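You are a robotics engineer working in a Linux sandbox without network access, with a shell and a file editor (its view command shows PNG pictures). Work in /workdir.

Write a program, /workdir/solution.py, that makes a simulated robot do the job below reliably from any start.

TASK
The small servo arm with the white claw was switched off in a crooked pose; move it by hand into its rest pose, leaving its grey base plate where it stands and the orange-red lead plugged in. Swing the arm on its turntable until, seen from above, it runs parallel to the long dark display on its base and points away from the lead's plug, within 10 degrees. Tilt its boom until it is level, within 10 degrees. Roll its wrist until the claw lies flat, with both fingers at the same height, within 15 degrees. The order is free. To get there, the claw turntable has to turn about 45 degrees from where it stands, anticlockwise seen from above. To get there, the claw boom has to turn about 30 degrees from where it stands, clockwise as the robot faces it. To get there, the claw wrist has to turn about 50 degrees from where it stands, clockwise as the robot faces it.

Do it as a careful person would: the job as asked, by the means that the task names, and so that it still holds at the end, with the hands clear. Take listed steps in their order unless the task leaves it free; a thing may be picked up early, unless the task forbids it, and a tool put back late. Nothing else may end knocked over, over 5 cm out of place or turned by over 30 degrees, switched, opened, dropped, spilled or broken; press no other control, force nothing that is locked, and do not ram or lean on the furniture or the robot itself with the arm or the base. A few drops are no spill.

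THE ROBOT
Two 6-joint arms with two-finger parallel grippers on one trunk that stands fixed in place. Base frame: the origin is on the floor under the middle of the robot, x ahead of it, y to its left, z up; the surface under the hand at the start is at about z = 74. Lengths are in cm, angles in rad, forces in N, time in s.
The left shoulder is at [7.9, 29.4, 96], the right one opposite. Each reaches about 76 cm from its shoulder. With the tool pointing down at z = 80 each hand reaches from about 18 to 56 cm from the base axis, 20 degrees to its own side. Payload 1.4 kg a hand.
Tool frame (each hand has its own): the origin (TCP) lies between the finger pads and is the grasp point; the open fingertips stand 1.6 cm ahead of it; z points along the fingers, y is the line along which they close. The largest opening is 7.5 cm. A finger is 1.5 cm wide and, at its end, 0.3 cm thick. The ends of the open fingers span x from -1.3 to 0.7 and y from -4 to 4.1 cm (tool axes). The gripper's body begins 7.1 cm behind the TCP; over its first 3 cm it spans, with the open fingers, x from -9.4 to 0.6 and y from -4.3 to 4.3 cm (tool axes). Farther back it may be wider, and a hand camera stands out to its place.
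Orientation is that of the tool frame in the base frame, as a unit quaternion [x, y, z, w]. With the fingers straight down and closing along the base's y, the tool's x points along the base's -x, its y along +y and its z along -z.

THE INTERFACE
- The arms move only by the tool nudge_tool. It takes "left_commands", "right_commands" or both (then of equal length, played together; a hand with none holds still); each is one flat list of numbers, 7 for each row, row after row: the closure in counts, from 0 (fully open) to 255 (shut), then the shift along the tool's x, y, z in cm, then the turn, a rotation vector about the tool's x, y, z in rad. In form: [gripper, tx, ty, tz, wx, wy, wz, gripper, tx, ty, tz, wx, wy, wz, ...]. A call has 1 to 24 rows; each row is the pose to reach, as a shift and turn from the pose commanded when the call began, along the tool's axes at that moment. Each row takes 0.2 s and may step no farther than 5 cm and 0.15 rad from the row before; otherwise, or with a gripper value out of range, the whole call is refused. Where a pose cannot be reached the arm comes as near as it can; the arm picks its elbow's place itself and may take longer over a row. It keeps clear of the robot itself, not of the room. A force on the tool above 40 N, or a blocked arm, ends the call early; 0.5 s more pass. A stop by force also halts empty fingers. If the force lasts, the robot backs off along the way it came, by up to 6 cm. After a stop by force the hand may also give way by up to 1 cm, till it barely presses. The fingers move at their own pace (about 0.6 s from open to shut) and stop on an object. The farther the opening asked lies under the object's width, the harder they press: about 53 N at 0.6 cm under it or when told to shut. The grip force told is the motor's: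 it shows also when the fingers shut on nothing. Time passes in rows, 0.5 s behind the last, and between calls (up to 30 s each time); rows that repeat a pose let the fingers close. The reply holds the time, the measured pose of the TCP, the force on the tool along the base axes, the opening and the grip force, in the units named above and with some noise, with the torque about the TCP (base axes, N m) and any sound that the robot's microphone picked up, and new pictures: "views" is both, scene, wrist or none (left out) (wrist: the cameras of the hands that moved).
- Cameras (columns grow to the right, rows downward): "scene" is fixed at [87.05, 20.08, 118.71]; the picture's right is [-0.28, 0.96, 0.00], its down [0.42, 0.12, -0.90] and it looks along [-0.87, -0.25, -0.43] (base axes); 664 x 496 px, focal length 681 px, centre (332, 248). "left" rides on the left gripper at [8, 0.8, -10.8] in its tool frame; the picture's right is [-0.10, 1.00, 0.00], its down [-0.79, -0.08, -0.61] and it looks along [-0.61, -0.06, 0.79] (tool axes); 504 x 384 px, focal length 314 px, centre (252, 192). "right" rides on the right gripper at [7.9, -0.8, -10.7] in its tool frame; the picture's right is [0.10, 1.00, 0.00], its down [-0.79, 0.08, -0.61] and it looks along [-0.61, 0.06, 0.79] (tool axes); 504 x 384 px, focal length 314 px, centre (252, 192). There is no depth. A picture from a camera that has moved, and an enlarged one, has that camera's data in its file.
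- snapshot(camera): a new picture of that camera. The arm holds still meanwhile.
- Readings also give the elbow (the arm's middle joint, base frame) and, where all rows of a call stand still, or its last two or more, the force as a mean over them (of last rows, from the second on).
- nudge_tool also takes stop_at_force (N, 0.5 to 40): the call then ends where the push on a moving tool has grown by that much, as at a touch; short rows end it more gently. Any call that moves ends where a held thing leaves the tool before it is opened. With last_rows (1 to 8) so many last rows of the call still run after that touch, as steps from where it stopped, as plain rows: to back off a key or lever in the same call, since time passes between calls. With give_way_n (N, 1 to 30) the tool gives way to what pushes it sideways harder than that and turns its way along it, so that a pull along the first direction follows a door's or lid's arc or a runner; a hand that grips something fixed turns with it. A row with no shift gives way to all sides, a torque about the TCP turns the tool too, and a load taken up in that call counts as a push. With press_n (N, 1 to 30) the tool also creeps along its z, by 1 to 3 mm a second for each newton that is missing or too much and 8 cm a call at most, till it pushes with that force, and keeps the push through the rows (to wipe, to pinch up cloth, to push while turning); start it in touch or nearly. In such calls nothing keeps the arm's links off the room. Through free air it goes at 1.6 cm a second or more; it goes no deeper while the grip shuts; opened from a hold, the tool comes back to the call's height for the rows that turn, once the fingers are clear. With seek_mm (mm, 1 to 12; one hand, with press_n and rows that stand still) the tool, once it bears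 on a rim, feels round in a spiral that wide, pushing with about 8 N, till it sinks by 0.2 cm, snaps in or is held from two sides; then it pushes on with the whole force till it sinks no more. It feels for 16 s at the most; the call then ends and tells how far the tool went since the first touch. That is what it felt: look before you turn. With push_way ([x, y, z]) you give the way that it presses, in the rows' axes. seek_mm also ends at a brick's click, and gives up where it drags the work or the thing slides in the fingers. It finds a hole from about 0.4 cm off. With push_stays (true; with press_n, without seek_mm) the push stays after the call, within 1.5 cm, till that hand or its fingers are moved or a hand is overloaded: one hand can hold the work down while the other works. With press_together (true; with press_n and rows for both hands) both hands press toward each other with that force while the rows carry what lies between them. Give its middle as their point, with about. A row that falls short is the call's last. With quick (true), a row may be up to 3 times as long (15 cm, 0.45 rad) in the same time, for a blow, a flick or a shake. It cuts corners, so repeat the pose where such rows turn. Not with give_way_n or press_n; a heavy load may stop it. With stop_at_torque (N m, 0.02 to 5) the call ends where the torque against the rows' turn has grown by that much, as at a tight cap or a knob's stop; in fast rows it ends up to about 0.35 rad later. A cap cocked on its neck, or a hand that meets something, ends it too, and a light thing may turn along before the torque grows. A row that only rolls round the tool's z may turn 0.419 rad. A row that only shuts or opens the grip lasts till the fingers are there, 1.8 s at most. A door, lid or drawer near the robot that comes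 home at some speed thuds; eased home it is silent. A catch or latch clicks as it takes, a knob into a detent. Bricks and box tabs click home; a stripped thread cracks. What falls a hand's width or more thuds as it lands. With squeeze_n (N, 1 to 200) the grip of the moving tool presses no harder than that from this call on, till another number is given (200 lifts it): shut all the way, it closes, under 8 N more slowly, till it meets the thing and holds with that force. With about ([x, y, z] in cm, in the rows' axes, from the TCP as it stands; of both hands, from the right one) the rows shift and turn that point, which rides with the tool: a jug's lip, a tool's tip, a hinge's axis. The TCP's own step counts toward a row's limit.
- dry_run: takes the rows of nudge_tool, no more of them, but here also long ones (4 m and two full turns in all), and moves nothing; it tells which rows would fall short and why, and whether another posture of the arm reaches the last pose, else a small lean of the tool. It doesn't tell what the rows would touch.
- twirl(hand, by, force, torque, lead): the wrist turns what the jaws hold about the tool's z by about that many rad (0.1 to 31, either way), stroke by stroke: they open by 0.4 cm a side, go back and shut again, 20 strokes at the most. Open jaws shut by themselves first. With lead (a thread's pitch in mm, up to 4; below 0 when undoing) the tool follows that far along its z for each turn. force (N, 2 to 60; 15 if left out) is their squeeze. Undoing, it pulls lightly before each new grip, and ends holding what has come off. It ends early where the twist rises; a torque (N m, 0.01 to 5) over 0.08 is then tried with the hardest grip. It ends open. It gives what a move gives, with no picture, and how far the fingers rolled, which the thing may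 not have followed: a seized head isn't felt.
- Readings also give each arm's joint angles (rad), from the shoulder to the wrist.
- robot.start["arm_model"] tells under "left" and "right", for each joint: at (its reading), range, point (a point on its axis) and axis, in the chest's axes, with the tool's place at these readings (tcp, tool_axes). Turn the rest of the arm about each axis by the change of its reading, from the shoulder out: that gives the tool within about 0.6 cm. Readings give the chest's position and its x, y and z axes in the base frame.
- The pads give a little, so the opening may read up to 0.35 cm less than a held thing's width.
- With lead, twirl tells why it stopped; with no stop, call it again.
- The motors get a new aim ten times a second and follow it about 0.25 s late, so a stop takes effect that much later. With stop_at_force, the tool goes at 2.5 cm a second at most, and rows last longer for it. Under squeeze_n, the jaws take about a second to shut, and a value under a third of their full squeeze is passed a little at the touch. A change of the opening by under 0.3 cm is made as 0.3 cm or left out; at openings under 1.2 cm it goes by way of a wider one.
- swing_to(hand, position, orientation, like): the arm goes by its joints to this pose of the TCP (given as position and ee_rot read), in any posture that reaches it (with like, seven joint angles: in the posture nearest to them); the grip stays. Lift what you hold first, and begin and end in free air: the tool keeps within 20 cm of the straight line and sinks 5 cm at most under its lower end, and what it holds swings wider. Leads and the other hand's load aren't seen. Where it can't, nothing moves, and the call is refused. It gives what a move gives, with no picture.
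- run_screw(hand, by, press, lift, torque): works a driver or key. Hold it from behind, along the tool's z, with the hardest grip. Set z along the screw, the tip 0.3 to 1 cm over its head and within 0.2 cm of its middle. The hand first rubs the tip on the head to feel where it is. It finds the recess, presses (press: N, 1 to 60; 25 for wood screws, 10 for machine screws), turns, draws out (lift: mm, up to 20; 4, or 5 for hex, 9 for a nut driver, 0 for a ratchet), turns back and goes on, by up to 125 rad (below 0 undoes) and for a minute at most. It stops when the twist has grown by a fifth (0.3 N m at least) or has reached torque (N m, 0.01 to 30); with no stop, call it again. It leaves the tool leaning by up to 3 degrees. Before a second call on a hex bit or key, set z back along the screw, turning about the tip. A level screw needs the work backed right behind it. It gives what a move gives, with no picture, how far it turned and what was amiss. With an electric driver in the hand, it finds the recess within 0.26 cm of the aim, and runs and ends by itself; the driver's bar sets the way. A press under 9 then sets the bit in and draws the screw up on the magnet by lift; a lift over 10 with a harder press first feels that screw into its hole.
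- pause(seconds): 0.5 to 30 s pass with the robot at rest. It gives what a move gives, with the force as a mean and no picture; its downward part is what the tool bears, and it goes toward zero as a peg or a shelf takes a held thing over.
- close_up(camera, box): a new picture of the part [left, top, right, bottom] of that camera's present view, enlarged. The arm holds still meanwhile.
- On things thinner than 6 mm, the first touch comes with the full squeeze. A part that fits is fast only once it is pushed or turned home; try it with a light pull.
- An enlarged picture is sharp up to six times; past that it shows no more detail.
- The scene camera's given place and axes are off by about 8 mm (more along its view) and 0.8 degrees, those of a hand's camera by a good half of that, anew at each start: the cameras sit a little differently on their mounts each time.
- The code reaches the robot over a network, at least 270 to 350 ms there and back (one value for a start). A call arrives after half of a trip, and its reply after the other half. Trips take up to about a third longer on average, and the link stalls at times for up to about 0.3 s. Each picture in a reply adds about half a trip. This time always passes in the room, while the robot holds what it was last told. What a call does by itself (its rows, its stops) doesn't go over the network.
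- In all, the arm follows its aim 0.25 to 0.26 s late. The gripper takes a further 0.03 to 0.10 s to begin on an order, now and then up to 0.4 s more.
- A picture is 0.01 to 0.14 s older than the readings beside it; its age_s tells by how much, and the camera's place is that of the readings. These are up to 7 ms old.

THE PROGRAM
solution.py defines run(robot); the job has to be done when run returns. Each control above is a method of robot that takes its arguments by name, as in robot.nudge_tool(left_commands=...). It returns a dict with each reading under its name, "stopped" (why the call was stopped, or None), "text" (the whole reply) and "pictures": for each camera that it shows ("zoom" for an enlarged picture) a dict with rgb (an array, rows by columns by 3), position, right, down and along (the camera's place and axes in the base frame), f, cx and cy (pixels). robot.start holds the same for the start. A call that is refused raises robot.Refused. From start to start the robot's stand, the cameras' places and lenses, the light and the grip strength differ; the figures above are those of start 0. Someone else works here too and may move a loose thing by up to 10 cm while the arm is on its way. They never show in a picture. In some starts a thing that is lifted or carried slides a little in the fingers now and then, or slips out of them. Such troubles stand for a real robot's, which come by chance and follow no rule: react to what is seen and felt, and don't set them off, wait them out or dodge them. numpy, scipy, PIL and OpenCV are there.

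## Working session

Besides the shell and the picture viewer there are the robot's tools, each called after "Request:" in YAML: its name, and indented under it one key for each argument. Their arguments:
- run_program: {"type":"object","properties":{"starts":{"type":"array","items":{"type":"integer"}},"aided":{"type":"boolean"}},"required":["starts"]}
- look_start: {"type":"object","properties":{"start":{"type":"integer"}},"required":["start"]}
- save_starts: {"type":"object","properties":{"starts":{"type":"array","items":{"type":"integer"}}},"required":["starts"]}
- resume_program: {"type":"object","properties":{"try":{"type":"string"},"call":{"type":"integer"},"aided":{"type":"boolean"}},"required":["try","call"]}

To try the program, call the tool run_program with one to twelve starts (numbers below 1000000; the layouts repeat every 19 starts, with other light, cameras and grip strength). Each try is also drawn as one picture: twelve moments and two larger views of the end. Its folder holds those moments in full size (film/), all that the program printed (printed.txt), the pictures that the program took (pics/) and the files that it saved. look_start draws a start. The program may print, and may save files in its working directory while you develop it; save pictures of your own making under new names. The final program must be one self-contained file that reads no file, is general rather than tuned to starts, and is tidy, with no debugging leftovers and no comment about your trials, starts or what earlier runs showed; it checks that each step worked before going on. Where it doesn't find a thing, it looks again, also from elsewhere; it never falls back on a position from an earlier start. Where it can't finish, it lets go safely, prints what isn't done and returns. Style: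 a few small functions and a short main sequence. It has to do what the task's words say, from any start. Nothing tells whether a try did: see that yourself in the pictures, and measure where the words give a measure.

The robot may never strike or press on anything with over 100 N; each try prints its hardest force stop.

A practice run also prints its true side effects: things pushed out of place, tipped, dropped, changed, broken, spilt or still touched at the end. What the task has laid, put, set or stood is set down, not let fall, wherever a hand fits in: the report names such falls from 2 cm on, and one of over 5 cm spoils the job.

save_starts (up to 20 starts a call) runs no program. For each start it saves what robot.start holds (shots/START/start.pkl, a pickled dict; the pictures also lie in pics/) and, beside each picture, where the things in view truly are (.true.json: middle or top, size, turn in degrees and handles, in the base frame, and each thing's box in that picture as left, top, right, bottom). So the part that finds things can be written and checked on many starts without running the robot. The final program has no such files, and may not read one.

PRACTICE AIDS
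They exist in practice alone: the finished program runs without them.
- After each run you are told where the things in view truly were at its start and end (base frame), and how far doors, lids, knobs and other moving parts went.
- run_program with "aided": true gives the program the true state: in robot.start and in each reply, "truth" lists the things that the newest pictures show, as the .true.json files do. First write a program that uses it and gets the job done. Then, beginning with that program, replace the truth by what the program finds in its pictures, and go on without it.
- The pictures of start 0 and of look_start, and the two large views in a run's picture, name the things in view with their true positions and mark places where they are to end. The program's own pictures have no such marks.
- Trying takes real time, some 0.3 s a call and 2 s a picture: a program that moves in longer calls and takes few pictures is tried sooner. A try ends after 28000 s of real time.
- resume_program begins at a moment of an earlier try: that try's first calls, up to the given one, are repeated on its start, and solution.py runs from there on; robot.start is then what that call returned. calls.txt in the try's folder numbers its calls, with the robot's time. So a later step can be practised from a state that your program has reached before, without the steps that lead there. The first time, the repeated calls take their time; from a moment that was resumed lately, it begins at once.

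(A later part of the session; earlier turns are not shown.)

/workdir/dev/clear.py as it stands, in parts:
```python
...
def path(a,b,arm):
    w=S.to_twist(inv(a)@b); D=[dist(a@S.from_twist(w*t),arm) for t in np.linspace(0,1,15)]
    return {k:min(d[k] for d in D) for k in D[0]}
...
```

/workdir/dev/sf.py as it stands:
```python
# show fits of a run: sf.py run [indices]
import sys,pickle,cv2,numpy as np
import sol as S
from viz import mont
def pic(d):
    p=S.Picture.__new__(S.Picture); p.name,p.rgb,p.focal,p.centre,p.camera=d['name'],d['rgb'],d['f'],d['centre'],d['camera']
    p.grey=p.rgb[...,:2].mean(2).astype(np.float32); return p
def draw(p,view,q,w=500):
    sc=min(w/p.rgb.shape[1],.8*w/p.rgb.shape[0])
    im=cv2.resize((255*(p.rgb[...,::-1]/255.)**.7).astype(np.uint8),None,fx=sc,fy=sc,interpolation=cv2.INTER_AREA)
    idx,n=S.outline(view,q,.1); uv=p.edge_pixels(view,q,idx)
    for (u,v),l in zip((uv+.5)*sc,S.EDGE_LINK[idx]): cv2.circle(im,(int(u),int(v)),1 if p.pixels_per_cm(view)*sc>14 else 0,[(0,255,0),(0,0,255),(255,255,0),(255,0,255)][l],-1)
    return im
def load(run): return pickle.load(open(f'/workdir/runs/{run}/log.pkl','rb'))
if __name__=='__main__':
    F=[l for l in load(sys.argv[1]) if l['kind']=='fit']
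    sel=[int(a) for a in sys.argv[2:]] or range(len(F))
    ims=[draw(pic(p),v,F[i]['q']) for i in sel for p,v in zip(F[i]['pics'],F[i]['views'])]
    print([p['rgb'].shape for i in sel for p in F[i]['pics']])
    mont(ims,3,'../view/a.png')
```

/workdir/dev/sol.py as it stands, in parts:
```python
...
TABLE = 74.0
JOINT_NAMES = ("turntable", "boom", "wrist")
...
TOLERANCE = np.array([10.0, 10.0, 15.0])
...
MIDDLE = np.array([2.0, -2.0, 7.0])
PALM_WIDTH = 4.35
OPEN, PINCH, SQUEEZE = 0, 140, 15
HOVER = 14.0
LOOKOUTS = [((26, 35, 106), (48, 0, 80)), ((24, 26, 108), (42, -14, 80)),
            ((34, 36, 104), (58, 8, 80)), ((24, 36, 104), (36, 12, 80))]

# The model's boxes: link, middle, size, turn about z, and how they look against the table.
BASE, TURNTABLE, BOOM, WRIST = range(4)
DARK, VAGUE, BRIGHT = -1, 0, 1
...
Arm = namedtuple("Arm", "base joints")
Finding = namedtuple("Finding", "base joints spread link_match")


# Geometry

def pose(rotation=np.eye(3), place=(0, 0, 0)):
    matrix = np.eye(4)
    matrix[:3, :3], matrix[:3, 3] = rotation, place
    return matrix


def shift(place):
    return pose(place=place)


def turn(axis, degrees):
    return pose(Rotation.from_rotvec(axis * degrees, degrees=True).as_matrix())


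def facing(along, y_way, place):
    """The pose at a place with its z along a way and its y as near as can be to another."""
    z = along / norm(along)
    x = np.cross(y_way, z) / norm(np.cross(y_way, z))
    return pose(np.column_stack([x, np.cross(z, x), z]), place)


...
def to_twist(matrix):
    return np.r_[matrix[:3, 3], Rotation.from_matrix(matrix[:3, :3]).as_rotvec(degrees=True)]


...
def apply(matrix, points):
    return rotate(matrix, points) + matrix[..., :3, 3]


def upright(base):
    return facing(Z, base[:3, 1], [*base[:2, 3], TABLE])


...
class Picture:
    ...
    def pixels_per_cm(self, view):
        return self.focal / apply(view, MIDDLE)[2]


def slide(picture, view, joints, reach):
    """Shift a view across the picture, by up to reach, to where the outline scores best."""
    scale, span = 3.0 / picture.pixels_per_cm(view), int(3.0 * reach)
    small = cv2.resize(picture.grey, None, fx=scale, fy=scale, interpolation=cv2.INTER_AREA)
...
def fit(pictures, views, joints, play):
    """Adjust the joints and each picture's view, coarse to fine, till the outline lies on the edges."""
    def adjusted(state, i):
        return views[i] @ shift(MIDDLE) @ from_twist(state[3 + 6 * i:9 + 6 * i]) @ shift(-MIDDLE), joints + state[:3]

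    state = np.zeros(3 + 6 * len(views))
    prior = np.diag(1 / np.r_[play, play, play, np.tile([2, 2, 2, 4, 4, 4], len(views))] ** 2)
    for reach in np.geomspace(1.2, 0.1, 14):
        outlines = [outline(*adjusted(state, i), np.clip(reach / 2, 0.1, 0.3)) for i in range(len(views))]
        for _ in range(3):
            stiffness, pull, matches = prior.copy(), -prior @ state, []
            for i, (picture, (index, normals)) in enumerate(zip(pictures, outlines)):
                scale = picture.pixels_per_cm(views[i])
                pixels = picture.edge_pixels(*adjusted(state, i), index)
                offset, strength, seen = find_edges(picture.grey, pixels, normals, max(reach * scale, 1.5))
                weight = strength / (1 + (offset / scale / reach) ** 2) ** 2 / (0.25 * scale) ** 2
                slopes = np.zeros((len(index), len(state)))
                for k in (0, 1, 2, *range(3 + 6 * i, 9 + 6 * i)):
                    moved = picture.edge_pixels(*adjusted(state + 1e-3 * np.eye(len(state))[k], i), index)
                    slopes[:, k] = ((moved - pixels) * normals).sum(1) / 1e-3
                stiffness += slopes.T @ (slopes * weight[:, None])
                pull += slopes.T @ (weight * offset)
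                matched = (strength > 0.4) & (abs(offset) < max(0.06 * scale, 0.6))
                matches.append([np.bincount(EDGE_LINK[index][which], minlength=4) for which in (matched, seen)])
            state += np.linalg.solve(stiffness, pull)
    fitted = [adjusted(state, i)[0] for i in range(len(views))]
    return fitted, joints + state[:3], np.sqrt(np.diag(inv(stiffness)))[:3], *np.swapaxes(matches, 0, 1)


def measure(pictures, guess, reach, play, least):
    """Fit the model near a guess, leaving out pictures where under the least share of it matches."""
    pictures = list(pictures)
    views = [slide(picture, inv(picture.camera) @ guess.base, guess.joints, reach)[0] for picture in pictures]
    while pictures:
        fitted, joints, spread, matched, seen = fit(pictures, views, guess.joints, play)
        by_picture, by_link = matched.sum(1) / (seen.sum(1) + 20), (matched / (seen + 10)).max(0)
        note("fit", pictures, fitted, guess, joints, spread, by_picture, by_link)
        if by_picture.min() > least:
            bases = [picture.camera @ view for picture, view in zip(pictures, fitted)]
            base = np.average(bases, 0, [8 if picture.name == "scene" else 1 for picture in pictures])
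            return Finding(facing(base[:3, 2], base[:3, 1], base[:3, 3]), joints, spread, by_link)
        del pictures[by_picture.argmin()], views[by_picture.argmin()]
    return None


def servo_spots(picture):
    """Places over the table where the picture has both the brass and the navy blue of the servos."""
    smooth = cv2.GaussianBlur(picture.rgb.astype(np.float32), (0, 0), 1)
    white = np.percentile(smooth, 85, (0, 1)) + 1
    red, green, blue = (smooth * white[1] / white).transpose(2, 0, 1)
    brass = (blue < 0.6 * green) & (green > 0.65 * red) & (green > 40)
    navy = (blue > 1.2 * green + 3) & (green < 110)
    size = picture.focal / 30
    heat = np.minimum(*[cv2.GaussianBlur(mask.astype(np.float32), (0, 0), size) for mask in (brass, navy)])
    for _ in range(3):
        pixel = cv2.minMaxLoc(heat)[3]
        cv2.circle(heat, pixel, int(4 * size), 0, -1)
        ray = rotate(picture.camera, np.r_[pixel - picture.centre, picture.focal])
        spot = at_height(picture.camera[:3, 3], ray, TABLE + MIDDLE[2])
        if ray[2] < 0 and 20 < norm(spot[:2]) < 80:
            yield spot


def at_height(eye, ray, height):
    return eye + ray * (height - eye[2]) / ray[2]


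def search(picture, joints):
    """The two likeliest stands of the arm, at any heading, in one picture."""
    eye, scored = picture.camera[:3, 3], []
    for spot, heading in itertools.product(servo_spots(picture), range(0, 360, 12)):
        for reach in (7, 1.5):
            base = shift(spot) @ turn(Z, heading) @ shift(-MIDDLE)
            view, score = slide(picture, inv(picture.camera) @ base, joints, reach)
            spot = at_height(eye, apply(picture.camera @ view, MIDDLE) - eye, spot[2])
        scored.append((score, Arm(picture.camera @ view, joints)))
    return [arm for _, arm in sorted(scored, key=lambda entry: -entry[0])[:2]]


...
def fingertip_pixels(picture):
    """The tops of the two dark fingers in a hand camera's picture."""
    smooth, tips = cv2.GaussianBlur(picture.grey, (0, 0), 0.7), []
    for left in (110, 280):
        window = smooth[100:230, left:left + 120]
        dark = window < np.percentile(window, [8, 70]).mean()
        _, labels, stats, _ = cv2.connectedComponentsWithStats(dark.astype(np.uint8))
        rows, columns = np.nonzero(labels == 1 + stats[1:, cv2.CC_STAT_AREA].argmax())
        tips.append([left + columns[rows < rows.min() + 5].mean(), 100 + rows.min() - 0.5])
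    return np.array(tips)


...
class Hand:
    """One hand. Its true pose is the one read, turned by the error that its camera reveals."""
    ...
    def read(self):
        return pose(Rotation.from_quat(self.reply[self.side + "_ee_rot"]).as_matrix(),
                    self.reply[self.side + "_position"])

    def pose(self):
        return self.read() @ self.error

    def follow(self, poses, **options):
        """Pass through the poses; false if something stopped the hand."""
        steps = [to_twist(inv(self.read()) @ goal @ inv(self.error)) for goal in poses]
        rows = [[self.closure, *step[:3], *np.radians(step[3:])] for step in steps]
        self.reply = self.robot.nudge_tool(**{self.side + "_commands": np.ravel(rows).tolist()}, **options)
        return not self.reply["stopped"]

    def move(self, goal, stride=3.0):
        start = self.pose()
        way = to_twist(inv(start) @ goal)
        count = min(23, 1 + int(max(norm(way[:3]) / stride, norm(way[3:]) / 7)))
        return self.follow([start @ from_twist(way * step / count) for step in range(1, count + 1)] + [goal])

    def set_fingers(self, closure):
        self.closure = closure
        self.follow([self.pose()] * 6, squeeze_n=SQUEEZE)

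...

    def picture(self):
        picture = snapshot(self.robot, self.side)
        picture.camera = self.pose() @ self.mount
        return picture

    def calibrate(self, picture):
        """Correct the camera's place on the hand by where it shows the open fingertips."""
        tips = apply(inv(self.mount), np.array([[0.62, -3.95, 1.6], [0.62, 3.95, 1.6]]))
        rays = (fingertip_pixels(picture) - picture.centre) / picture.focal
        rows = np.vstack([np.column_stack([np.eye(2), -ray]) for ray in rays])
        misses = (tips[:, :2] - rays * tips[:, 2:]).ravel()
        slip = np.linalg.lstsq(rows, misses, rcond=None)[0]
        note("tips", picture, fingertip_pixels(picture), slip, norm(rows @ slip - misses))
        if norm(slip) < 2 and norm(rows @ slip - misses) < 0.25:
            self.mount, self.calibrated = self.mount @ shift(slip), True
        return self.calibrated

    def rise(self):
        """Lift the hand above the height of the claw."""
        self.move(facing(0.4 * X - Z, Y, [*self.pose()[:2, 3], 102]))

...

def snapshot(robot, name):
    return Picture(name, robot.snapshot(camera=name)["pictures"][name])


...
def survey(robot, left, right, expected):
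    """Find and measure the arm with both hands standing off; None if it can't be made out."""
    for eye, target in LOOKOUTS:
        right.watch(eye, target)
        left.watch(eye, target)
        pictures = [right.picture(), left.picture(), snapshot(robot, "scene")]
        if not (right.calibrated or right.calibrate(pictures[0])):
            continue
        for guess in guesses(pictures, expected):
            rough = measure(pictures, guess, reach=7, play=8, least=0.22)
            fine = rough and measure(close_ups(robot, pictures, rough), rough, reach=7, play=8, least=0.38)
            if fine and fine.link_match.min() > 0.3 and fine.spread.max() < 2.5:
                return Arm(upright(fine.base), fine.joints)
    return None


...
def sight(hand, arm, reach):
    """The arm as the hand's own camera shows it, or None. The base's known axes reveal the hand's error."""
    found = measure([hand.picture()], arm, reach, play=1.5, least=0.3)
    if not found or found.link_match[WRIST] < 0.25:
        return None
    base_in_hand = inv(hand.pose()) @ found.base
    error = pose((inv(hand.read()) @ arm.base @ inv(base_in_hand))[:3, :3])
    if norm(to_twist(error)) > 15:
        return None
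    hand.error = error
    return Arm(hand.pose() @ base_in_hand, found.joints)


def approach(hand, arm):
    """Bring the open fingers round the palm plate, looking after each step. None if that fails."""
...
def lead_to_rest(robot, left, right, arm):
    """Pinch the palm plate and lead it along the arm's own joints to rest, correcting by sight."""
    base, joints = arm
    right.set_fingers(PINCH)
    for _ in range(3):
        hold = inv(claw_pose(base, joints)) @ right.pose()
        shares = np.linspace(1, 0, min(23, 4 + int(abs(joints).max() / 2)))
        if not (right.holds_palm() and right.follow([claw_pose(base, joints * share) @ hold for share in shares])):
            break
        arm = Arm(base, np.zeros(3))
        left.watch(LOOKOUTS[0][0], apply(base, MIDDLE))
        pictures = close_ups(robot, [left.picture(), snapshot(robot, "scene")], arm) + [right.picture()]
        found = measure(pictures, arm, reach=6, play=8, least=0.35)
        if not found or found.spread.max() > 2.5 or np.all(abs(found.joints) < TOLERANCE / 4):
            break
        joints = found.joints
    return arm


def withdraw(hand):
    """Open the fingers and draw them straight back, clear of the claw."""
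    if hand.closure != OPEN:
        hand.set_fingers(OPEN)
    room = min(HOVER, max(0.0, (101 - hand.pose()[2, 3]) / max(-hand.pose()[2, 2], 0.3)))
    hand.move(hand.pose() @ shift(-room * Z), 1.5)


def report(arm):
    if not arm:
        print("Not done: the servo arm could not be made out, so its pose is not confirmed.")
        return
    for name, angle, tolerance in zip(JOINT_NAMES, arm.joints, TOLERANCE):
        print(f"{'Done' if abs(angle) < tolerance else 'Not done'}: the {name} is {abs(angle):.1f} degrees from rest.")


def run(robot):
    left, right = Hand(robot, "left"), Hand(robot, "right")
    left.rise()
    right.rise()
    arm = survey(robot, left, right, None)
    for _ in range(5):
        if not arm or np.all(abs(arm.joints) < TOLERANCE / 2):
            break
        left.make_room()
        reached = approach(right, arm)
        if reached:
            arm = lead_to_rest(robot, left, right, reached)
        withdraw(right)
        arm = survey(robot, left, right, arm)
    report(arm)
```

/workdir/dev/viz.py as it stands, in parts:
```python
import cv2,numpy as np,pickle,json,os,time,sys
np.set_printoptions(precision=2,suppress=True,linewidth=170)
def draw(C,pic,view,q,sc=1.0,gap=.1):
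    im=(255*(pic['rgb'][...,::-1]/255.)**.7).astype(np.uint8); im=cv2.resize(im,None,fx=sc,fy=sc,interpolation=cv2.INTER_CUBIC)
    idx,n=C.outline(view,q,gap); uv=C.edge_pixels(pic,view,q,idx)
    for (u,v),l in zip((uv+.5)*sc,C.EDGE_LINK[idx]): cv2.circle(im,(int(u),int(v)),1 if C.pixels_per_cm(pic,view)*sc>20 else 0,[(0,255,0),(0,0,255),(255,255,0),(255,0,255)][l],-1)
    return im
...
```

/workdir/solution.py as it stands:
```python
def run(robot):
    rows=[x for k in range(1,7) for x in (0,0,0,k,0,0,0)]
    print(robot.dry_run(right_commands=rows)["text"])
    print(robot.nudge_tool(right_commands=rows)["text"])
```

View /workdir/view/a.png

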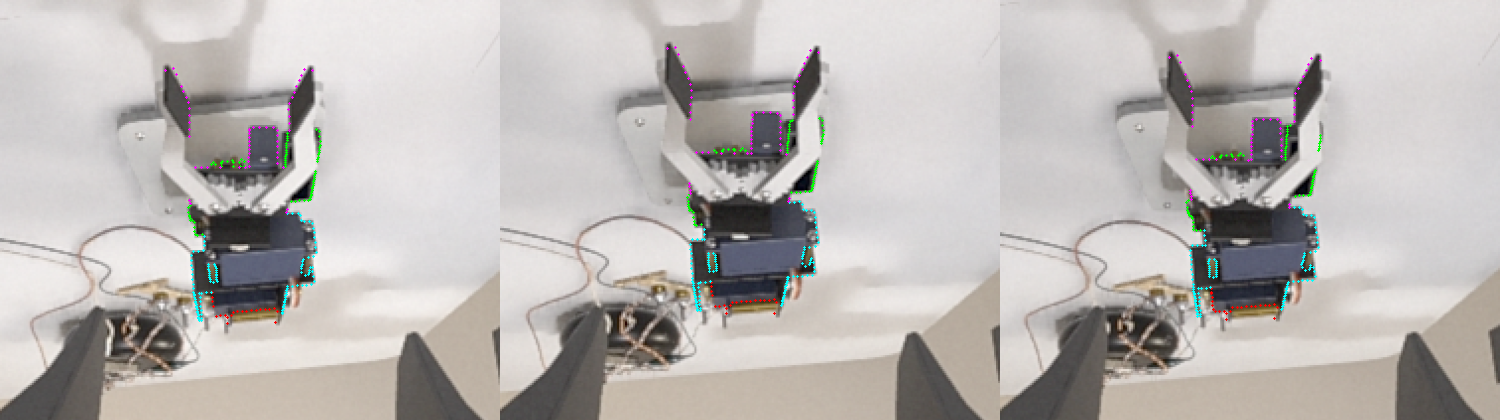

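```bash
cd /workdir/dev; python - <<'EOF'
s=open('sol.py').read()
for a,b in [('reach=7, play=8, least=0.22','reach=7, play=8, least=0.3'),('reach=7, play=8, least=0.38','reach=7, play=8, least=0.45'),
 ('fine.link_match.min() > 0.3 and fine.spread.max() < 2.5','fine.link_match.min() > 0.4 and np.all(fine.spread < TOLERANCE / 4)'),
 ('play=1.5, least=0.3)','play=3, least=0.35)'),('found.link_match[WRIST] < 0.25','found.link_match[WRIST] < 0.3'),
 ('reach=6, play=8, least=0.35','reach=6, play=8, least=0.4'),('found.spread.max() > 2.5 or','np.any(found.spread > TOLERANCE / 4) or')]:
    assert a in s,a
    s=s.replace(a,b)
open('sol.py','w').write(s)
EOF
cat sol.py tail.py > ../solution.py
cat > digest.py <<'EOF'
import sys,glob,re,pickle,numpy as np,os
np.set_printoptions(precision=2,suppress=True,linewidth=200)
for r in sorted(glob.glob(f'/workdir/runs/{sys.argv[1]}_*')):
    print('==',os.path.basename(r),len(open(r+'/calls.txt').readlines()),'calls')
    for l in open(r+'/notes.txt'):
        l=l.rstrip()
        if l.startswith(" fit ['right'] ") and '-a' not in sys.argv:
            last=re.search(r'sh \[.*?\] ls \[.*?\]',l).group(0); continue
        l=re.sub(r", 17.5, .*|from \[.*?\] |TRUE None|'|ight|eft|cene","",l); l=re.sub(r' +',' ',l)
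        if 'miss' in l and '-a' not in sys.argv:
            if '-m' in sys.argv or 'miss 0' in l: print(l,re.sub(r' +',' ',last))
        else: print(l)
EOF
```

```text
(no output)
```

Request:
run_program:
  starts: [40,5,0]
  aided: true

```text
start 40: the program ran to its end; ended at 74 s after 53 calls; force stops 0; side effects: none; picture: runs/012_start40/film.png
truly, at the start (base frame, cm): claw turntable middle [49.7, 5.3, 81.5], turned to -45.0 degrees (shut -75.0, open 75.0); claw boom middle [46.5, 2.8, 84.9], turned to 29.9 degrees (shut -25.0, open 50.0); claw wrist middle [43.8, -1.9, 86.6], turned to 50.0 degrees (shut -75.0, open 75.0); claw finger middle [40.0, -2.9, 88.3], turned to 17.5 degrees (shut 0.0, open 35.0); claw thumb middle [42.9, -3.7, 91.0], turned to 17.5 degrees (shut 0.0, open 35.0); servo claw rig middle [50.0, 5.0, 76.5], turned -90.0 degrees; pan knob middle [52.4, 36.9, 76.9], turned to 0.0 degrees (shut -150.0, open 150.0); servo lead rig plug middle [52.1, 10.2, 76.2], turned -90.0 degrees; roll knob middle [54.4, 34.4, 76.9], turned to -0.0 degrees (shut -150.0, open 150.0); crocodile clip middle [60.0, 41.2, 80.0], turned -142.0 degrees; roll wire middle [60.3, 41.6, 79.3]; pan wire middle [60.5, 41.5, 79.4]; knob board middle [57.2, 33.7, 76.0], turned -52.0 degrees; claw wire middle [61.6, 39.4, 79.8]; claw knob middle [58.3, 29.4, 76.9], turned to 0.0 degrees (shut -150.0, open 150.0); tilt wire middle [64.9, 38.0, 80.1]
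truly, at the end (base frame, cm): claw turntable middle [49.6, 5.0, 81.5], turned to 0.3 degrees (shut -75.0, open 75.0); claw boom middle [49.1, 0.3, 82.5], turned to -1.9 degrees (shut -25.0, open 50.0); claw wrist middle [49.4, -5.0, 81.2], turned to -0.7 degrees (shut -75.0, open 75.0); claw finger middle [48.1, -8.9, 82.4], turned to 17.5 degrees (shut 0.0, open 35.0); claw thumb middle [52.1, -8.9, 82.4], turned to 17.5 degrees (shut 0.0, open 35.0); servo lead rig plug middle [52.1, 10.2, 76.2], turned -90.0 degrees; claw knob middle [58.3, 29.4, 76.9], turned to 0.0 degrees (shut -150.0, open 150.0); knob board middle [57.2, 33.7, 76.0], turned -52.0 degrees; servo claw rig middle [50.0, 5.0, 76.5], turned -90.0 degrees; crocodile clip middle [60.0, 41.2, 80.0], turned -142.0 degrees; claw wire middle [61.6, 39.4, 79.8]; pan wire middle [60.5, 41.5, 79.4]; crocodile clip middle [65.8, 33.8, 79.3], turned -142.0 degrees; tilt wire middle [64.9, 38.0, 80.1]; servo lead middle [65.1, 26.6, 76.0]; weight disc middle [64.8, 41.3, 76.8], turned -102.0 degrees
truly, parts that move: claw turntable turns from -75 (shut) to 75 (open) degrees: -45 at the start, -45.8 to 0.3 on the way, 0.3 at the end; claw boom turns from -25 (shut) to 50 (open) degrees: 29.9 at the start, -5.3 to 29.9 on the way, -1.9 at the end; claw wrist turns from -75 (shut) to 75 (open) degrees: 50 at the start, -5.4 to 50 on the way, -0.7 at the end; claw finger turns from 0 (shut) to 35 (open) degrees: 17.5 at the start, 17.5 to 17.5 on the way, 17.5 at the end; claw thumb turns from 0 (shut) to 35 (open) degrees: 17.5 at the start, 17.5 to 17.5 on the way, 17.5 at the end; pan knob turns from -150 (shut) to 150 (open) degrees: 0 at the start, 0 to 0 on the way, 0 at the end; roll knob turns from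 -150 (shut) to 150 (open) degrees: -0 at the start, -0 to -0 on the way, -0 at the end; claw knob turns from -150 (shut) to 150 (open) degrees: 0 at the start, 0 to 0 on the way, 0 at the end
Done: the turntable is 0.6 degrees from rest.
Done: the boom is 1.7 degrees from rest.
Done: the wrist is 0.5 degrees from rest.
cpu 8

start 5: the program ran to its end; ended at 62 s after 39 calls; force stops 0; side effects: none; picture: runs/012_start5/film.png
truly, at the start (base frame, cm): claw turntable middle [49.7, 5.3, 81.5], turned to -45.0 degrees (shut -75.0, open 75.0); claw boom middle [46.5, 2.8, 84.9], turned to 29.9 degrees (shut -25.0, open 50.0); claw wrist middle [43.8, -1.9, 86.6], turned to 50.0 degrees (shut -75.0, open 75.0); claw finger middle [40.0, -2.9, 88.3], turned to 17.5 degrees (shut 0.0, open 35.0); claw thumb middle [42.9, -3.7, 91.0], turned to 17.5 degrees (shut 0.0, open 35.0); servo lead rig plug middle [52.1, 10.2, 76.2], turned -90.0 degrees; servo claw rig middle [50.0, 5.0, 76.5], turned -90.0 degrees; pan knob middle [52.4, 36.9, 76.9], turned to 0.0 degrees (shut -150.0, open 150.0); claw knob middle [58.3, 29.4, 76.9], turned to 0.0 degrees (shut -150.0, open 150.0); knob board middle [57.2, 33.7, 76.0], turned -52.0 degrees; servo lead middle [65.1, 26.6, 76.0]; crocodile clip middle [65.8, 33.8, 79.3], turned -142.0 degrees; pan wire middle [60.5, 41.5, 79.4]; weight disc middle [64.8, 41.3, 76.8], turned -102.0 degrees
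truly, at the end (base frame, cm): claw turntable middle [49.6, 5.0, 81.5], turned to 1.3 degrees (shut -75.0, open 75.0); claw boom middle [49.2, 0.3, 82.7], turned to 0.8 degrees (shut -25.0, open 50.0); claw wrist middle [49.7, -5.0, 81.6], turned to 2.5 degrees (shut -75.0, open 75.0); claw finger middle [48.3, -8.9, 83.0], turned to 17.5 degrees (shut 0.0, open 35.0); claw thumb middle [52.3, -8.8, 83.1], turned to 17.5 degrees (shut 0.0, open 35.0); servo lead rig plug middle [52.1, 10.2, 76.2], turned -90.0 degrees; knob board middle [57.2, 33.7, 76.0], turned -52.0 degrees; servo claw rig middle [50.0, 5.0, 76.5], turned -90.0 degrees; crocodile clip middle [60.0, 41.2, 80.0], turned -142.0 degrees; claw wire middle [61.6, 39.4, 79.8]; pan wire middle [60.5, 41.5, 79.4]; crocodile clip middle [65.8, 33.8, 79.3], turned -142.0 degrees; tilt wire middle [64.9, 38.0, 80.1]; servo lead middle [65.1, 26.6, 76.0]; weight disc middle [64.8, 41.3, 76.8], turned -102.0 degrees
truly, parts that move: claw turntable turns from -75 (shut) to 75 (open) degrees: -45 at the start, -45.6 to 1.3 on the way, 1.3 at the end; claw boom turns from -25 (shut) to 50 (open) degrees: 29.9 at the start, 0.8 to 29.9 on the way, 0.8 at the end; claw wrist turns from -75 (shut) to 75 (open) degrees: 50 at the start, 2.5 to 50 on the way, 2.5 at the end; claw finger turns from 0 (shut) to 35 (open) degrees: 17.5 at the start, 17.5 to 17.5 on the way, 17.5 at the end; claw thumb turns from 0 (shut) to 35 (open) degrees: 17.5 at the start, 17.5 to 17.5 on the way, 17.5 at the end; pan knob turns from -150 (shut) to 150 (open) degrees: 0 at the start, 0 to 0 on the way, 0 at the end; claw knob turns from -150 (shut) to 150 (open) degrees: 0 at the start, 0 to 0 on the way, 0 at the end; roll knob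 turns from -150 (shut) to 150 (open) degrees: -0 at the start, -0 to -0 on the way, -0 at the end
Done: the turntable is 1.4 degrees from rest.
Done: the boom is 1.2 degrees from rest.
Done: the wrist is 2.8 degrees from rest.
cpu 7

start 0: the program ran to its end; ended at 74 s after 53 calls; force stops 0; side effects: none; picture: runs/012_start0/film.png
truly, at the start (base frame, cm): claw turntable middle [44.7, 5.2, 81.5], turned to -45.0 degrees (shut -75.0, open 75.0); claw boom middle [41.5, 2.8, 84.9], turned to 29.9 degrees (shut -25.0, open 50.0); claw wrist middle [38.8, -1.9, 86.6], turned to 50.0 degrees (shut -75.0, open 75.0); claw thumb middle [37.9, -3.7, 91.0], turned to 17.5 degrees (shut 0.0, open 35.0); claw finger middle [35.0, -3.0, 88.3], turned to 17.5 degrees (shut 0.0, open 35.0); servo lead rig plug middle [47.1, 10.2, 76.2], turned -90.0 degrees; servo claw rig middle [45.0, 5.0, 76.5], turned -90.0 degrees; roll knob middle [49.4, 34.4, 76.9], turned to -0.0 degrees (shut -150.0, open 150.0); claw knob middle [53.3, 29.4, 76.9], turned to 0.0 degrees (shut -150.0, open 150.0); pan knob middle [47.4, 36.9, 76.9], turned to 0.0 degrees (shut -150.0, open 150.0); knob board middle [52.2, 33.7, 76.0], turned -52.0 degrees; servo lead middle [60.1, 26.6, 76.0]; crocodile clip middle [55.0, 41.2, 80.0], turned -142.0 degrees; claw wire middle [56.6, 39.4, 79.8]; crocodile clip middle [60.9, 33.8, 79.3], turned -142.0 degrees; roll wire middle [55.3, 41.6, 79.3]
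truly, at the end (base frame, cm): claw turntable middle [44.6, 5.0, 81.5], turned to 0.2 degrees (shut -75.0, open 75.0); claw boom middle [44.1, 0.3, 82.5], turned to -1.1 degrees (shut -25.0, open 50.0); claw wrist middle [44.4, -5.0, 81.3], turned to -0.2 degrees (shut -75.0, open 75.0); claw finger middle [43.1, -8.9, 82.6], turned to 17.5 degrees (shut 0.0, open 35.0); claw thumb middle [47.0, -8.9, 82.6], turned to 17.5 degrees (shut 0.0, open 35.0); servo lead rig plug middle [47.1, 10.2, 76.2], turned -90.0 degrees; knob board middle [52.2, 33.7, 76.0], turned -52.0 degrees; servo claw rig middle [45.0, 5.0, 76.5], turned -90.0 degrees; crocodile clip middle [55.0, 41.2, 80.0], turned -142.0 degrees; claw wire middle [56.6, 39.4, 79.8]; pan wire middle [55.5, 41.5, 79.4]; crocodile clip middle [60.9, 33.8, 79.3], turned -142.0 degrees; tilt wire middle [59.9, 38.0, 80.1]; servo lead middle [60.1, 26.6, 76.0]; weight disc middle [59.9, 41.3, 76.8], turned -102.0 degrees; test cube middle [65.0, -28.5, 74.8], turned -78.0 degrees
truly, parts that move: claw turntable turns from -75 (shut) to 75 (open) degrees: -45 at the start, -45.8 to 0.2 on the way, 0.2 at the end; claw boom turns from -25 (shut) to 50 (open) degrees: 29.9 at the start, -6.3 to 29.9 on the way, -1.1 at the end; claw wrist turns from -75 (shut) to 75 (open) degrees: 50 at the start, -6 to 50 on the way, -0.2 at the end; claw thumb turns from 0 (shut) to 35 (open) degrees: 17.5 at the start, 17.5 to 17.5 on the way, 17.5 at the end; claw finger turns from 0 (shut) to 35 (open) degrees: 17.5 at the start, 17.5 to 17.5 on the way, 17.5 at the end; roll knob turns from -150 (shut) to 150 (open) degrees: -0 at the start, -0 to -0 on the way, -0 at the end; claw knob turns from -150 (shut) to 150 (open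) degrees: 0 at the start, 0 to 0 on the way, 0 at the end; pan knob turns from -150 (shut) to 150 (open) degrees: 0 at the start, 0 to 0 on the way, 0 at the end
Done: the turntable is 0.4 degrees from rest.
Done: the boom is 1.1 degrees from rest.
Done: the wrist is 0.3 degrees from rest.
cpu 8
```

```bash
cd /workdir/dev; python digest.py 012 -m
```

```text
== 012_start0 53 calls
 tips [174.55 153.5 333.93 167.5 ] [-0.12 -0.12 -1.24] 0.026
 fit [r, l, s] q [-44.59 30.6 51.49] sp [0.75 0.63 1.35] sh [0.67 0.66 0.62] ls [0.72 0.66 0.79 0.68] TRUE [-45.0, 29.9, 50.0
 fit [r, l, s] q [-45.52 30.32 50.61] sp [0.69 0.57 1.26] sh [0.64 0.71 0.65] ls [0.66 0.76 0.81 0.66] TRUE [-45.0, 29.9, 50.0
 miss 14.0 [ 0.04 -0.87 -0.16 1.09 1.11 -5.12] err [ 2.1 0.71 -5.3 ] base [44.23 5. 73.63] sh [0.72] ls [0.67 0.73 0.69 0.68]
 miss 8 [-0.22 0.13 -0.31 1.21 -0.04 -0.76] err [ 1.7 0.81 -5.86] base [44.39 4.99 73.73] sh [0.61] ls [0.59 0.49 0.58 0.6 ]
 miss 4 [-0.06 -0.19 -0.32 0.14 -0.14 0.4 ] err [ 1.61 1.4 -5.73] base [44.47 4.93 73.68] sh [0.63] ls [0.52 0.65 0.76 0.52]
 miss 1.5 [ 0.03 -0.04 -0.04 -0.1 0.28 0.44] err [ 1.36 1.27 -6.96] base [44.35 5.02 73.57] sh [0.57] ls [0.38 0.63 0.68 0.53]
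 miss 0 [-0.01 0.04 -0.01 -0.08 0.34 -0.01] err [ 1.23 1.59 -7.29] base [44.36 5. 73.47] sh [0.58] ls [0.32 0.76 0.67 0.53]
 fingers 4.41 11.6
 fit [l, s, r] q [-2.64 -6.07 -5.25] sp [0.62 0.59 1.15] sh [0.69 0.57 0.58] ls [0.71 0.76 0.74 0.51] TRUE [-3.2, -6.3, -6.0
 fit [l, s, r] q [ 0.2 -5.61 -3.48] sp [0.65 0.63 1.07] sh [0.68 0.59 0.54] ls [0.69 0.71 0.76 0.52] TRUE [-0.5, -5.6, -3.7
 fit [l, s, r] q [ 0.48 -1.38 0.16] sp [0.65 0.66 1.13] sh [0.68 0.56 0.44] ls [0.71 0.8 0.71 0.48] TRUE [0.2, -1.2, -0.2
 fingers 7.49 0.1
 fit [r, l, s] q [ 0.74 -0.85 0.14] sp [0.59 0.62 1.31] sh [0.61 0.74 0.65] ls [0.72 0.83 0.72 0.59] TRUE [0.2, -1.1, -0.2
 fit [r, l, s] q [ 0.43 -1.13 0.29] sp [0.57 0.58 1.1 ] sh [0.7 0.75 0.65] ls [0.74 0.81 0.83 0.52] TRUE [0.2, -1.1, -0.2
== 012_start40 53 calls
 tips [168.21 149.5 329.62 161.5 ] [ 0.23 0.05 -1.05] 0.05
 fit [r, l, s] q [-45.95 30.94 50.95] sp [0.8 0.6 1.72] sh [0.82 0.62 0.7 ] ls [0.86 0.66 0.8 0.67] TRUE [-45.0, 29.9, 50.0
 fit [r, l, s] q [-45.39 30.48 51.11] sp [0.72 0.53 1.56] sh [0.75 0.7 0.72] ls [0.76 0.77 0.87 0.71] TRUE [-45.0, 29.9, 50.0
 miss 14.0 [-0.78 -1.12 0.18 0.89 0.33 -1.21] err [ 1.52 0.39 -0.92] base [49.84 5.44 74.11] sh [0.68] ls [0.59 0.61 0.75 0.64]
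 miss 8 [-0.36 0.11 -0.17 1.31 -0.03 -0.48] err [ 1.19 0.52 -1.41] base [49.81 5.25 74.05] sh [0.63] ls [0.59 0.52 0.59 0.65]
 miss 4 [-0.09 -0.2 -0.17 -0.23 -0.15 0.26] err [ 0.6 1.47 -1.32] base [49.82 5.07 73.93] sh [0.6] ls [0.5 0.61 0.7 0.51]
 miss 1.5 [ 0.13 -0.08 -0.11 -0.44 0.13 0.53] err [ 0.82 1.15 -1.99] base [49.73 5.16 73.93] sh [0.53] ls [0.34 0.61 0.71 0.46]
 miss 0 [ 0.02 0.09 -0. -0.09 0.33 -0.17] err [ 0.78 1.01 -2.6 ] base [49.66 5.2 73.85] sh [0.53] ls [0.32 0.69 0.68 0.47]
 fingers 4.43 9.8
 fit [l, s, r] q [-1.76 -3.92 -4.84] sp [0.57 0.67 1.15] sh [0.65 0.73 0.63] ls [0.72 0.82 0.83 0.53] TRUE [-2.2, -3.9, -5.4
 fit [l, s, r] q [ 0.27 -5.21 -3.21] sp [0.63 0.74 1.19] sh [0.64 0.71 0.52] ls [0.72 0.82 0.84 0.47] TRUE [-0.2, -5.3, -3.7
 fit [l, s, r] q [ 0.52 -1.86 -0.46] sp [0.62 0.75 1.22] sh [0.66 0.72 0.48] ls [0.72 0.82 0.79 0.53] TRUE [0.3, -1.9, -0.8
 fingers 7.49 0.1
 fit [r, l, s] q [ 0.51 -1.35 -1.41] sp [0.63 0.73 1.5 ] sh [0.72 0.59 0.66] ls [0.83 0.66 0.73 0.51] TRUE [0.3, -1.9, -0.7
 fit [r, l, s] q [ 0.58 -1.71 -0.48] sp [0.57 0.64 1.17] sh [0.71 0.68 0.74] ls [0.74 0.82 0.82 0.64] TRUE [0.3, -1.9, -0.7
== 012_start5 39 calls
 tips [168.06 148.5 343.97 164.5 ] [-0.13 -0.12 0.26] 0.032
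 fit [r, l, s] q [-46.1 31.03 50.98] sp [0.77 0.61 1.4 ] sh [0.79 0.6 0.67] ls [0.83 0.68 0.73 0.67] TRUE [-45.0, 29.9, 50.0
 fit [r, l, s] q [-45.56 30.59 50.77] sp [0.7 0.53 1.36] sh [0.73 0.69 0.71] ls [0.73 0.68 0.78 0.63] TRUE [-45.0, 29.9, 50.0
 miss 14.0 [-0.51 -0.12 -0.48 1.21 -1.51 0.6 ] err [ 1.51 -1.89 0.56] base [50.65 4.44 74.02] sh [0.65] ls [0.59 0.65 0.66 0.6 ]
 miss 8 [-0.19 -0.58 -0.69 0.98 -0.36 0.26] err [ 1.61 -1.47 0.41] base [50.63 4.23 73.9 ] sh [0.63] ls [0.58 0.49 0.72 0.6 ]
 miss 4 [-0.16 -0.15 0.15 0.18 0.29 -0.11] err [ 1.44 -1.3 0.23] base [50.51 4.21 73.86] sh [0.6] ls [0.53 0.63 0.67 0.48]
 miss 1.5 [-0.06 0.04 -0.19 0.1 0.47 0.07] err [ 1.77 -1.42 -0.06] base [50.48 4.23 73.84] sh [0.63] ls [0.55 0.61 0.73 0.52]
 miss 0 [ 0.05 0.05 -0. -0.2 0.05 -0.11] err [ 1.2 -0.17 0.44] base [50.51 4.1 73.67] sh [0.65] ls [0.52 0.74 0.67 0.55]
 fingers 4.38 10.6
 fit [l, s, r] q [0.58 1.13 3.03] sp [0.52 0.55 0.98] sh [0.65 0.69 0.66] ls [0.72 0.75 0.78 0.46] TRUE [1.3, 0.9, 2.5
 fingers 7.49 0.1
 fit [r, l, s] q [1.31 1.38 2.38] sp [0.61 0.58 1.08] sh [0.68 0.65 0.7 ] ls [0.83 0.67 0.8 0.57] TRUE [1.3, 0.8, 2.5
 fit [r, l, s] q [1.4 1.18 2.79] sp [0.61 0.55 0.93] sh [0.69 0.71 0.73] ls [0.73 0.75 0.8 0.6 ] TRUE [1.3, 0.8, 2.5
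```

```bash
cd /workdir/dev; cat > t_search.py <<'EOF'
from sf import *
import glob,os,time,traceback
from numpy.linalg import inv,norm
from multiprocessing import Pool
np.set_printoptions(precision=1,suppress=True,linewidth=170)
S.note=lambda *a:None
def one(r):
    F=[l for l in load(os.path.basename(r)) if l['kind']=='fit' and len(l['pics'])==3 and l['pics'][0]['f']<400 and l['pics'][0]['name']=='right' and l['pics'][1]['f']<400]
    out=[]
    for l in (F[0],F[-1]):
        P=[pic(p) for p in l['pics']]; q=np.array(l['truth'][:3]); base=S.shift([*l['truth'][4][:2],74])@S.turn(S.Z,-90)
        s=f'{os.path.basename(r):14s}'
        for p in P:
            res=[]
            for g in S.search(p,S.CROOKED*(q[0]<-20)):
                f=S.measure(P,g,10,8,.3)
                res.append('-' if not f else ('ok%.0f'%norm(f.base[:2,3]-base[:2,3]) if abs(f.joints-q).max()<6 and norm(S.to_twist(inv(base)@f.base)[3:])<12 else 'WRONG'))
            f=S.measure([p],S.Arm(base,q),10,1,0); e=S.to_twist(inv(base)@f.base)
            s+=f' | {p.name[0]} {" ".join(res):10s} {norm(e[:2]):.1f}cm {norm(e[3:]):.1f}d'
        out.append(s)
    return '\n'.join(out)
if __name__=='__main__':
    print('\n'.join(Pool(2).map(one,sorted(glob.glob('../runs/009_*')+glob.glob('../runs/010_*')+glob.glob('../runs/012_*')),1)))
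EOF
OMP_NUM_THREADS=1 python t_search.py
```

```text
009_start8     | r ok0 ok0    1.6cm 4.0d | l ok0 ok1    1.0cm 2.1d | s - ok1      1.0cm 1.1d
009_start8     | r ok1 ok1    1.1cm 1.1d | l ok1 ok1    0.9cm 1.9d | s ok1 ok1    1.3cm 0.7d
010_start0     | r ok0 ok0    2.8cm 3.6d | l ok0 ok1    1.2cm 2.1d | s ok1 ok1    1.1cm 1.0d
010_start0     | r ok1 ok1    1.1cm 4.5d | l ok1 ok1    1.0cm 2.1d | s ok1 ok1    1.2cm 1.2d
010_start1002  | r ok0 ok0    0.9cm 0.6d | l ok1 ok1    0.7cm 3.2d | s ok0 ok0    0.5cm 1.0d
010_start1002  | r ok1 ok0    0.5cm 1.2d | l ok1 ok1    0.9cm 3.0d | s ok1 ok1    0.6cm 0.7d
010_start14    | r ok1 ok1    0.5cm 1.0d | l ok1 ok0    0.5cm 3.3d | s ok1 ok1    0.4cm 3.5d
010_start14    | r ok1 ok1    0.5cm 1.7d | l ok1 ok1    0.5cm 2.9d | s ok1 ok1    0.7cm 0.5d
010_start40    | r ok1 ok1    1.8cm 2.1d | l ok1 ok1    0.4cm 2.7d | s ok1 ok1    1.3cm 1.1d
010_start40    | r ok1 ok1    0.5cm 2.5d | l ok1 ok1    0.3cm 2.7d | s ok1 ok1    1.3cm 1.2d
010_start5     | r ok0 ok0    1.2cm 2.4d | l ok1 ok0    0.8cm 2.9d | s ok1 ok1    1.0cm 0.4d
010_start5     | r ok1 ok1    1.2cm 1.8d | l ok1 ok1    0.8cm 3.0d | s ok1 ok1    1.0cm 0.4d
010_start9     | r ok1 ok1    2.5cm 4.1d | l ok1 ok1    2.2cm 3.7d | s ok1 ok1    0.7cm 1.1d
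010_start9     | r ok1 ok1    1.0cm 4.4d | l ok1 ok1    2.2cm 3.2d | s ok1 ok1    1.0cm 0.7d
012_start0     | r ok0 ok0    3.0cm 3.7d | l ok0 ok1    1.2cm 2.3d | s ok1 ok1    1.1cm 1.0d
012_start0     | r ok1 ok1    0.5cm 3.5d | l ok1 ok1    1.0cm 2.2d | s ok1 ok1    1.1cm 1.3d
012_start40    | r ok1 ok1    1.8cm 2.1d | l ok1 ok1    0.5cm 2.8d | s ok1 ok1    1.3cm 1.2d
012_start40    | r ok1 ok1    0.3cm 3.6d | l ok1 ok1    0.5cm 2.8d | s ok1 ok1    1.3cm 1.1d
012_start5     | r ok0 ok0    1.3cm 2.3d | l ok1 ok0    0.8cm 3.0d | s ok1 ok1    1.0cm 0.4d
012_start5     | r ok1 ok1    0.2cm 2.3d | l ok1 ok1    0.9cm 3.0d | s ok1 ok1    1.1cm 0.4d
```

```bash
cd /workdir/dev; python - <<'EOF'
s=open('sol.py').read()
def rep(a,b):
    global s
    assert s.count(a)==1,(s.count(a),a)
    s=s.replace(a,b)
rep('''HOVER = 14.0
LOOKOUTS =''','''HOVER = 14.0
CLEAR_HEIGHT = 101.0
ATTEMPTS = 5

# Where the left hand's camera stands to look (the right one's is mirrored), and what both aim at.
LOOKOUTS =''')
rep('''Finding = namedtuple("Finding", "base joints spread link_match")
''','''Finding = namedtuple("Finding", "base joints spread link_match")


class Trouble(Exception):
    """The job can't go on."""
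''')
rep('''        return self.focal / apply(view, MIDDLE)[2]
''','''        return self.focal / apply(view, MIDDLE)[2]

    def faces(self, base):
        middle = apply(inv(self.camera) @ base, MIDDLE)
        return middle[2] > max(8, norm(middle[:2]))
''')
rep('''    """Fit the model near a guess, leaving out pictures where under the least share of it matches."""
    pictures = list(pictures)
''','''    """Fit the model near a guess, leaving out pictures in which under the least share of it matches.

    The scene camera, whose pose is known best, counts most for the base. None if no picture is left.
    """
    pictures = [picture for picture in pictures if picture.faces(guess.base)]
''')
rep('''    """Adjust the joints and each picture's view, coarse to fine, till the outline lies on the edges."""
''','''    """Adjust the joints and each picture's view, coarse to fine, till the outline lies on the edges.

    Play is how far the joints may be expected to be off. Gives the views, the joints, their spread,
    and for each picture and link how many outline points match an edge and how many are seen.
    """
''')
rep('dark = window < np.percentile','dark = window <= np.percentile')
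rep('''def at_height(eye, ray, height):
    return eye + ray * (height - eye[2]) / ray[2]


''','')
rep('''def upright(base):''','''def at_height(eye, ray, height):
    return eye + ray * (height - eye[2]) / ray[2]


def upright(base):''')
rep('''        spot = at_height(picture.camera[:3, 3], ray, TABLE + MIDDLE[2])
        if ray[2] < 0 and 20 < norm(spot[:2]) < 80:
            yield spot
''','''        if ray[2] < -0.25 * norm(ray):
            yield at_height(picture.camera[:3, 3], ray, TABLE + MIDDLE[2])
''')
rep('''    for spot, heading in itertools.product(servo_spots(picture), range(0, 360, 12)):
''','''    spots = [spot for spot in servo_spots(picture) if 20 < norm(spot[:2]) < 80]
    for spot, heading in itertools.product(spots, range(0, 360, 12)):
''')
a=s.index('    def set_fingers'); b=s.index('    def picture(self)')
s=s[:a]+'''    def travel(self, goal):
        if not self.move(goal):
            raise Trouble(f"the {self.side} hand was stopped on its way ({self.reply['stopped']})")

    def rise(self):
        """Lift the hand above the height of the claw."""
        self.travel(facing(0.4 * X - Z, Y, [*self.pose()[:2, 3], CLEAR_HEIGHT + 1]))

    def make_room(self):
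        """Go aside, out of the other hand's way."""
        self.travel(facing(0.4 * X - Z, Y, [28, 46 * self.outward, CLEAR_HEIGHT]))

    def watch(self, eye, target):
        """Put the camera at the eye on the hand's own side, seeing the target past the fingers."""
        eye = np.array(eye) * [1, self.outward, 1]
        self.travel(facing(target - eye, Z, eye) @ turn(X, -15) @ inv(self.mount))

    def set_fingers(self, closure):
        self.closure = closure
        self.follow([self.pose()] * 6, squeeze_n=SQUEEZE)

    def is_open(self):
        return self.reply[self.side + "_width"] > 7

    def holds_palm(self):
        return abs(self.reply[self.side + "_width"] - PALM_WIDTH) < 0.45

'''+s[b:]
a=s.index('    def rise(self)',s.index('def calibrate')); b=s.index('def snapshot(')
s=s[:a].rstrip()+'\n\n\n'+s[b:]
rep('''"""Correct the camera's place on the hand by where it shows the open fingertips."""''','''"""Correct the camera's place on the hand by where it shows the open fingertips, if it does."""''')
rep('''standing off; None if it can't be made out."""''','''standing off, from one lookout after another."""''')
rep('''                return Arm(upright(fine.base), fine.joints)
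    return None
''','''                return Arm(upright(fine.base), fine.joints)
    raise Trouble("the servo arm could not be made out")
''')
s=s.replace('reach=7, play=8','reach=9, play=8')
a=s.index('def withdraw(')
s=s[:a]+'''def withdraw(hand):
    """Open the fingers and draw them straight back, clear of the claw; false if that fails."""
    for _ in range(2):
        if not hand.is_open():
            hand.set_fingers(OPEN)
    way_back = np.clip(1.3 * (CLEAR_HEIGHT - hand.pose()[2, 3]), 0, HOVER)
    return hand.is_open() and hand.move(hand.pose() @ shift(-way_back * Z), stride=1.5)


def bring_to_rest(robot, left, right):
    """Work on the arm till it is seen to be well within its tolerances; give its last joint angles."""
    left.rise()
    right.rise()
    arm = survey(robot, left, right, None)
    for _ in range(ATTEMPTS):
        if np.all(abs(arm.joints) < TOLERANCE / 2):
            break
        left.make_room()
        reached = approach(right, arm)
        if reached:
            arm = lead_to_rest(robot, left, right, reached)
        if not withdraw(right):
            raise Trouble("the hand could not be drawn clear of the claw")
        arm = survey(robot, left, right, arm)
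    return arm.joints


def run(robot):
    left, right = Hand(robot, "left"), Hand(robot, "right")
    try:
        joints = bring_to_rest(robot, left, right)
    except (Trouble, robot.Refused) as trouble:
        withdraw(right)
        print(f"Not done: turntable, boom and wrist are not confirmed at rest, as {trouble}.")
        return
    for name, angle, tolerance in zip(JOINT_NAMES, abs(joints), TOLERANCE):
        print(f"{'Done' if angle < tolerance else 'Not done'}: the {name} is {angle:.1f} degrees from rest.")
'''
open('sol.py','w').write(s)
EOF
cat > t_fuzz.py <<'EOF'
from sf import *
import glob,os,time,traceback,warnings
from multiprocessing import Pool
S.note=lambda *a:None
def one(k):
    rng=np.random.default_rng(k); runs=sorted(glob.glob('../runs/01[02]_*')); r=runs[k%len(runs)]
    L=[l for l in load(os.path.basename(r)) if l['kind']=='fit']; acc=0
    for n in range(25):
        l=L[rng.integers(len(L))]; P=[pic(p) for p in l['pics']]
        for p in P:
            m=rng.integers(6)
            if m==0: p.rgb=p.rgb*0
            if m==1: p.rgb=rng.integers(0,255,p.rgb.shape).astype(np.uint8)
            if m==2: p.rgb=p.rgb[:,::-1].copy()
            p.grey=p.rgb[...,:2].mean(2).astype(np.float32)
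        base=S.shift([rng.uniform(15,80),rng.uniform(-40,40),74])@S.turn(S.Z,rng.uniform(0,360))
        try:
            f=S.measure(P,S.Arm(base,rng.uniform(-60,60,3)),rng.uniform(2,9),8,.3)
            if f and f.link_match.min()>.4 and np.all(f.spread<S.TOLERANCE/4): print('acc',f.joints,f.link_match,f.spread,[p.name for p in P])
            if n%8==0: S.search(P[0],S.CROOKED); S.fingertip_pixels(P[0])
        except Exception: traceback.print_exc()
    # mirrored pictures must not be accepted
    l=[l for l in L if len(l['pics'])==3 and l['pics'][0]['f']>400][0]; P=[pic(p) for p in l['pics']]
    for p in P: p.grey=p.grey[:,::-1].copy()
    f=S.measure(P,S.Arm(*l['guess']),9,8,.45); print('mirror',f and (f.link_match.round(2),f.spread.round(1)))
if __name__=='__main__': Pool(2).map(one,range(12),1)
EOF
OMP_NUM_THREADS=1 python t_fuzz.py 2>&1 | tail -40
```

```text
cv2.error: OpenCV(4.12.0) /io/opencv/modules/imgproc/src/resize.cpp:4211: error: (-215:Assertion failed) inv_scale_x > 0 in function 'resize'

/workdir/dev/sol.py:216: RuntimeWarning: invalid value encountered in scalar divide
  return pose(swing.as_matrix()) @ view, score.max() / len(index)
Traceback (most recent call last):
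  File "/workdir/dev/t_fuzz.py", line 20, in one
    if n%8==0: S.search(P[0],S.CROOKED); S.fingertip_pixels(P[0])
               ~~~~~~~~^^^^^^^^^^^^^^^^
  File "/workdir/dev/sol.py", line 307, in search
    view, score = slide(picture, inv(picture.camera) @ base, joints, reach)
                  ~~~~~^^^^^^^^^^^^^^^^^^^^^^^^^^^^^^^^^^^^^^^^^^^^^^^^^^^^
  File "/workdir/dev/sol.py", line 201, in slide
    small = cv2.resize(picture.grey, None, fx=scale, fy=scale, interpolation=cv2.INTER_AREA)
cv2.error: OpenCV(4.12.0) /io/opencv/modules/imgproc/src/resize.cpp:4211: error: (-215:Assertion failed) inv_scale_x > 0 in function 'resize'

Traceback (most recent call last):
  File "/workdir/dev/t_fuzz.py", line 20, in one
    if n%8==0: S.search(P[0],S.CROOKED); S.fingertip_pixels(P[0])
               ~~~~~~~~^^^^^^^^^^^^^^^^
  File "/workdir/dev/sol.py", line 307, in search
    view, score = slide(picture, inv(picture.camera) @ base, joints, reach)
                  ~~~~~^^^^^^^^^^^^^^^^^^^^^^^^^^^^^^^^^^^^^^^^^^^^^^^^^^^^
  File "/workdir/dev/sol.py", line 201, in slide
    small = cv2.resize(picture.grey, None, fx=scale, fy=scale, interpolation=cv2.INTER_AREA)
cv2.error: OpenCV(4.12.0) /io/opencv/modules/imgproc/src/resize.cpp:4211: error: (-215:Assertion failed) inv_scale_x > 0 in function 'resize'

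mirror None
mirror None
mirror None
mirror None
mirror None
mirror None
mirror None
mirror None
mirror None
mirror None
mirror None
acc [-6.81  5.98 -3.56] [0.71 0.64 0.56 0.52] [0.77 0.74 1.84] ['right', 'left', 'scene']
acc [-53.31  21.82 -42.16] [0.65 0.64 0.46 0.58] [1.35 1.25 2.52] ['right', 'left', 'scene']
mirror None
```

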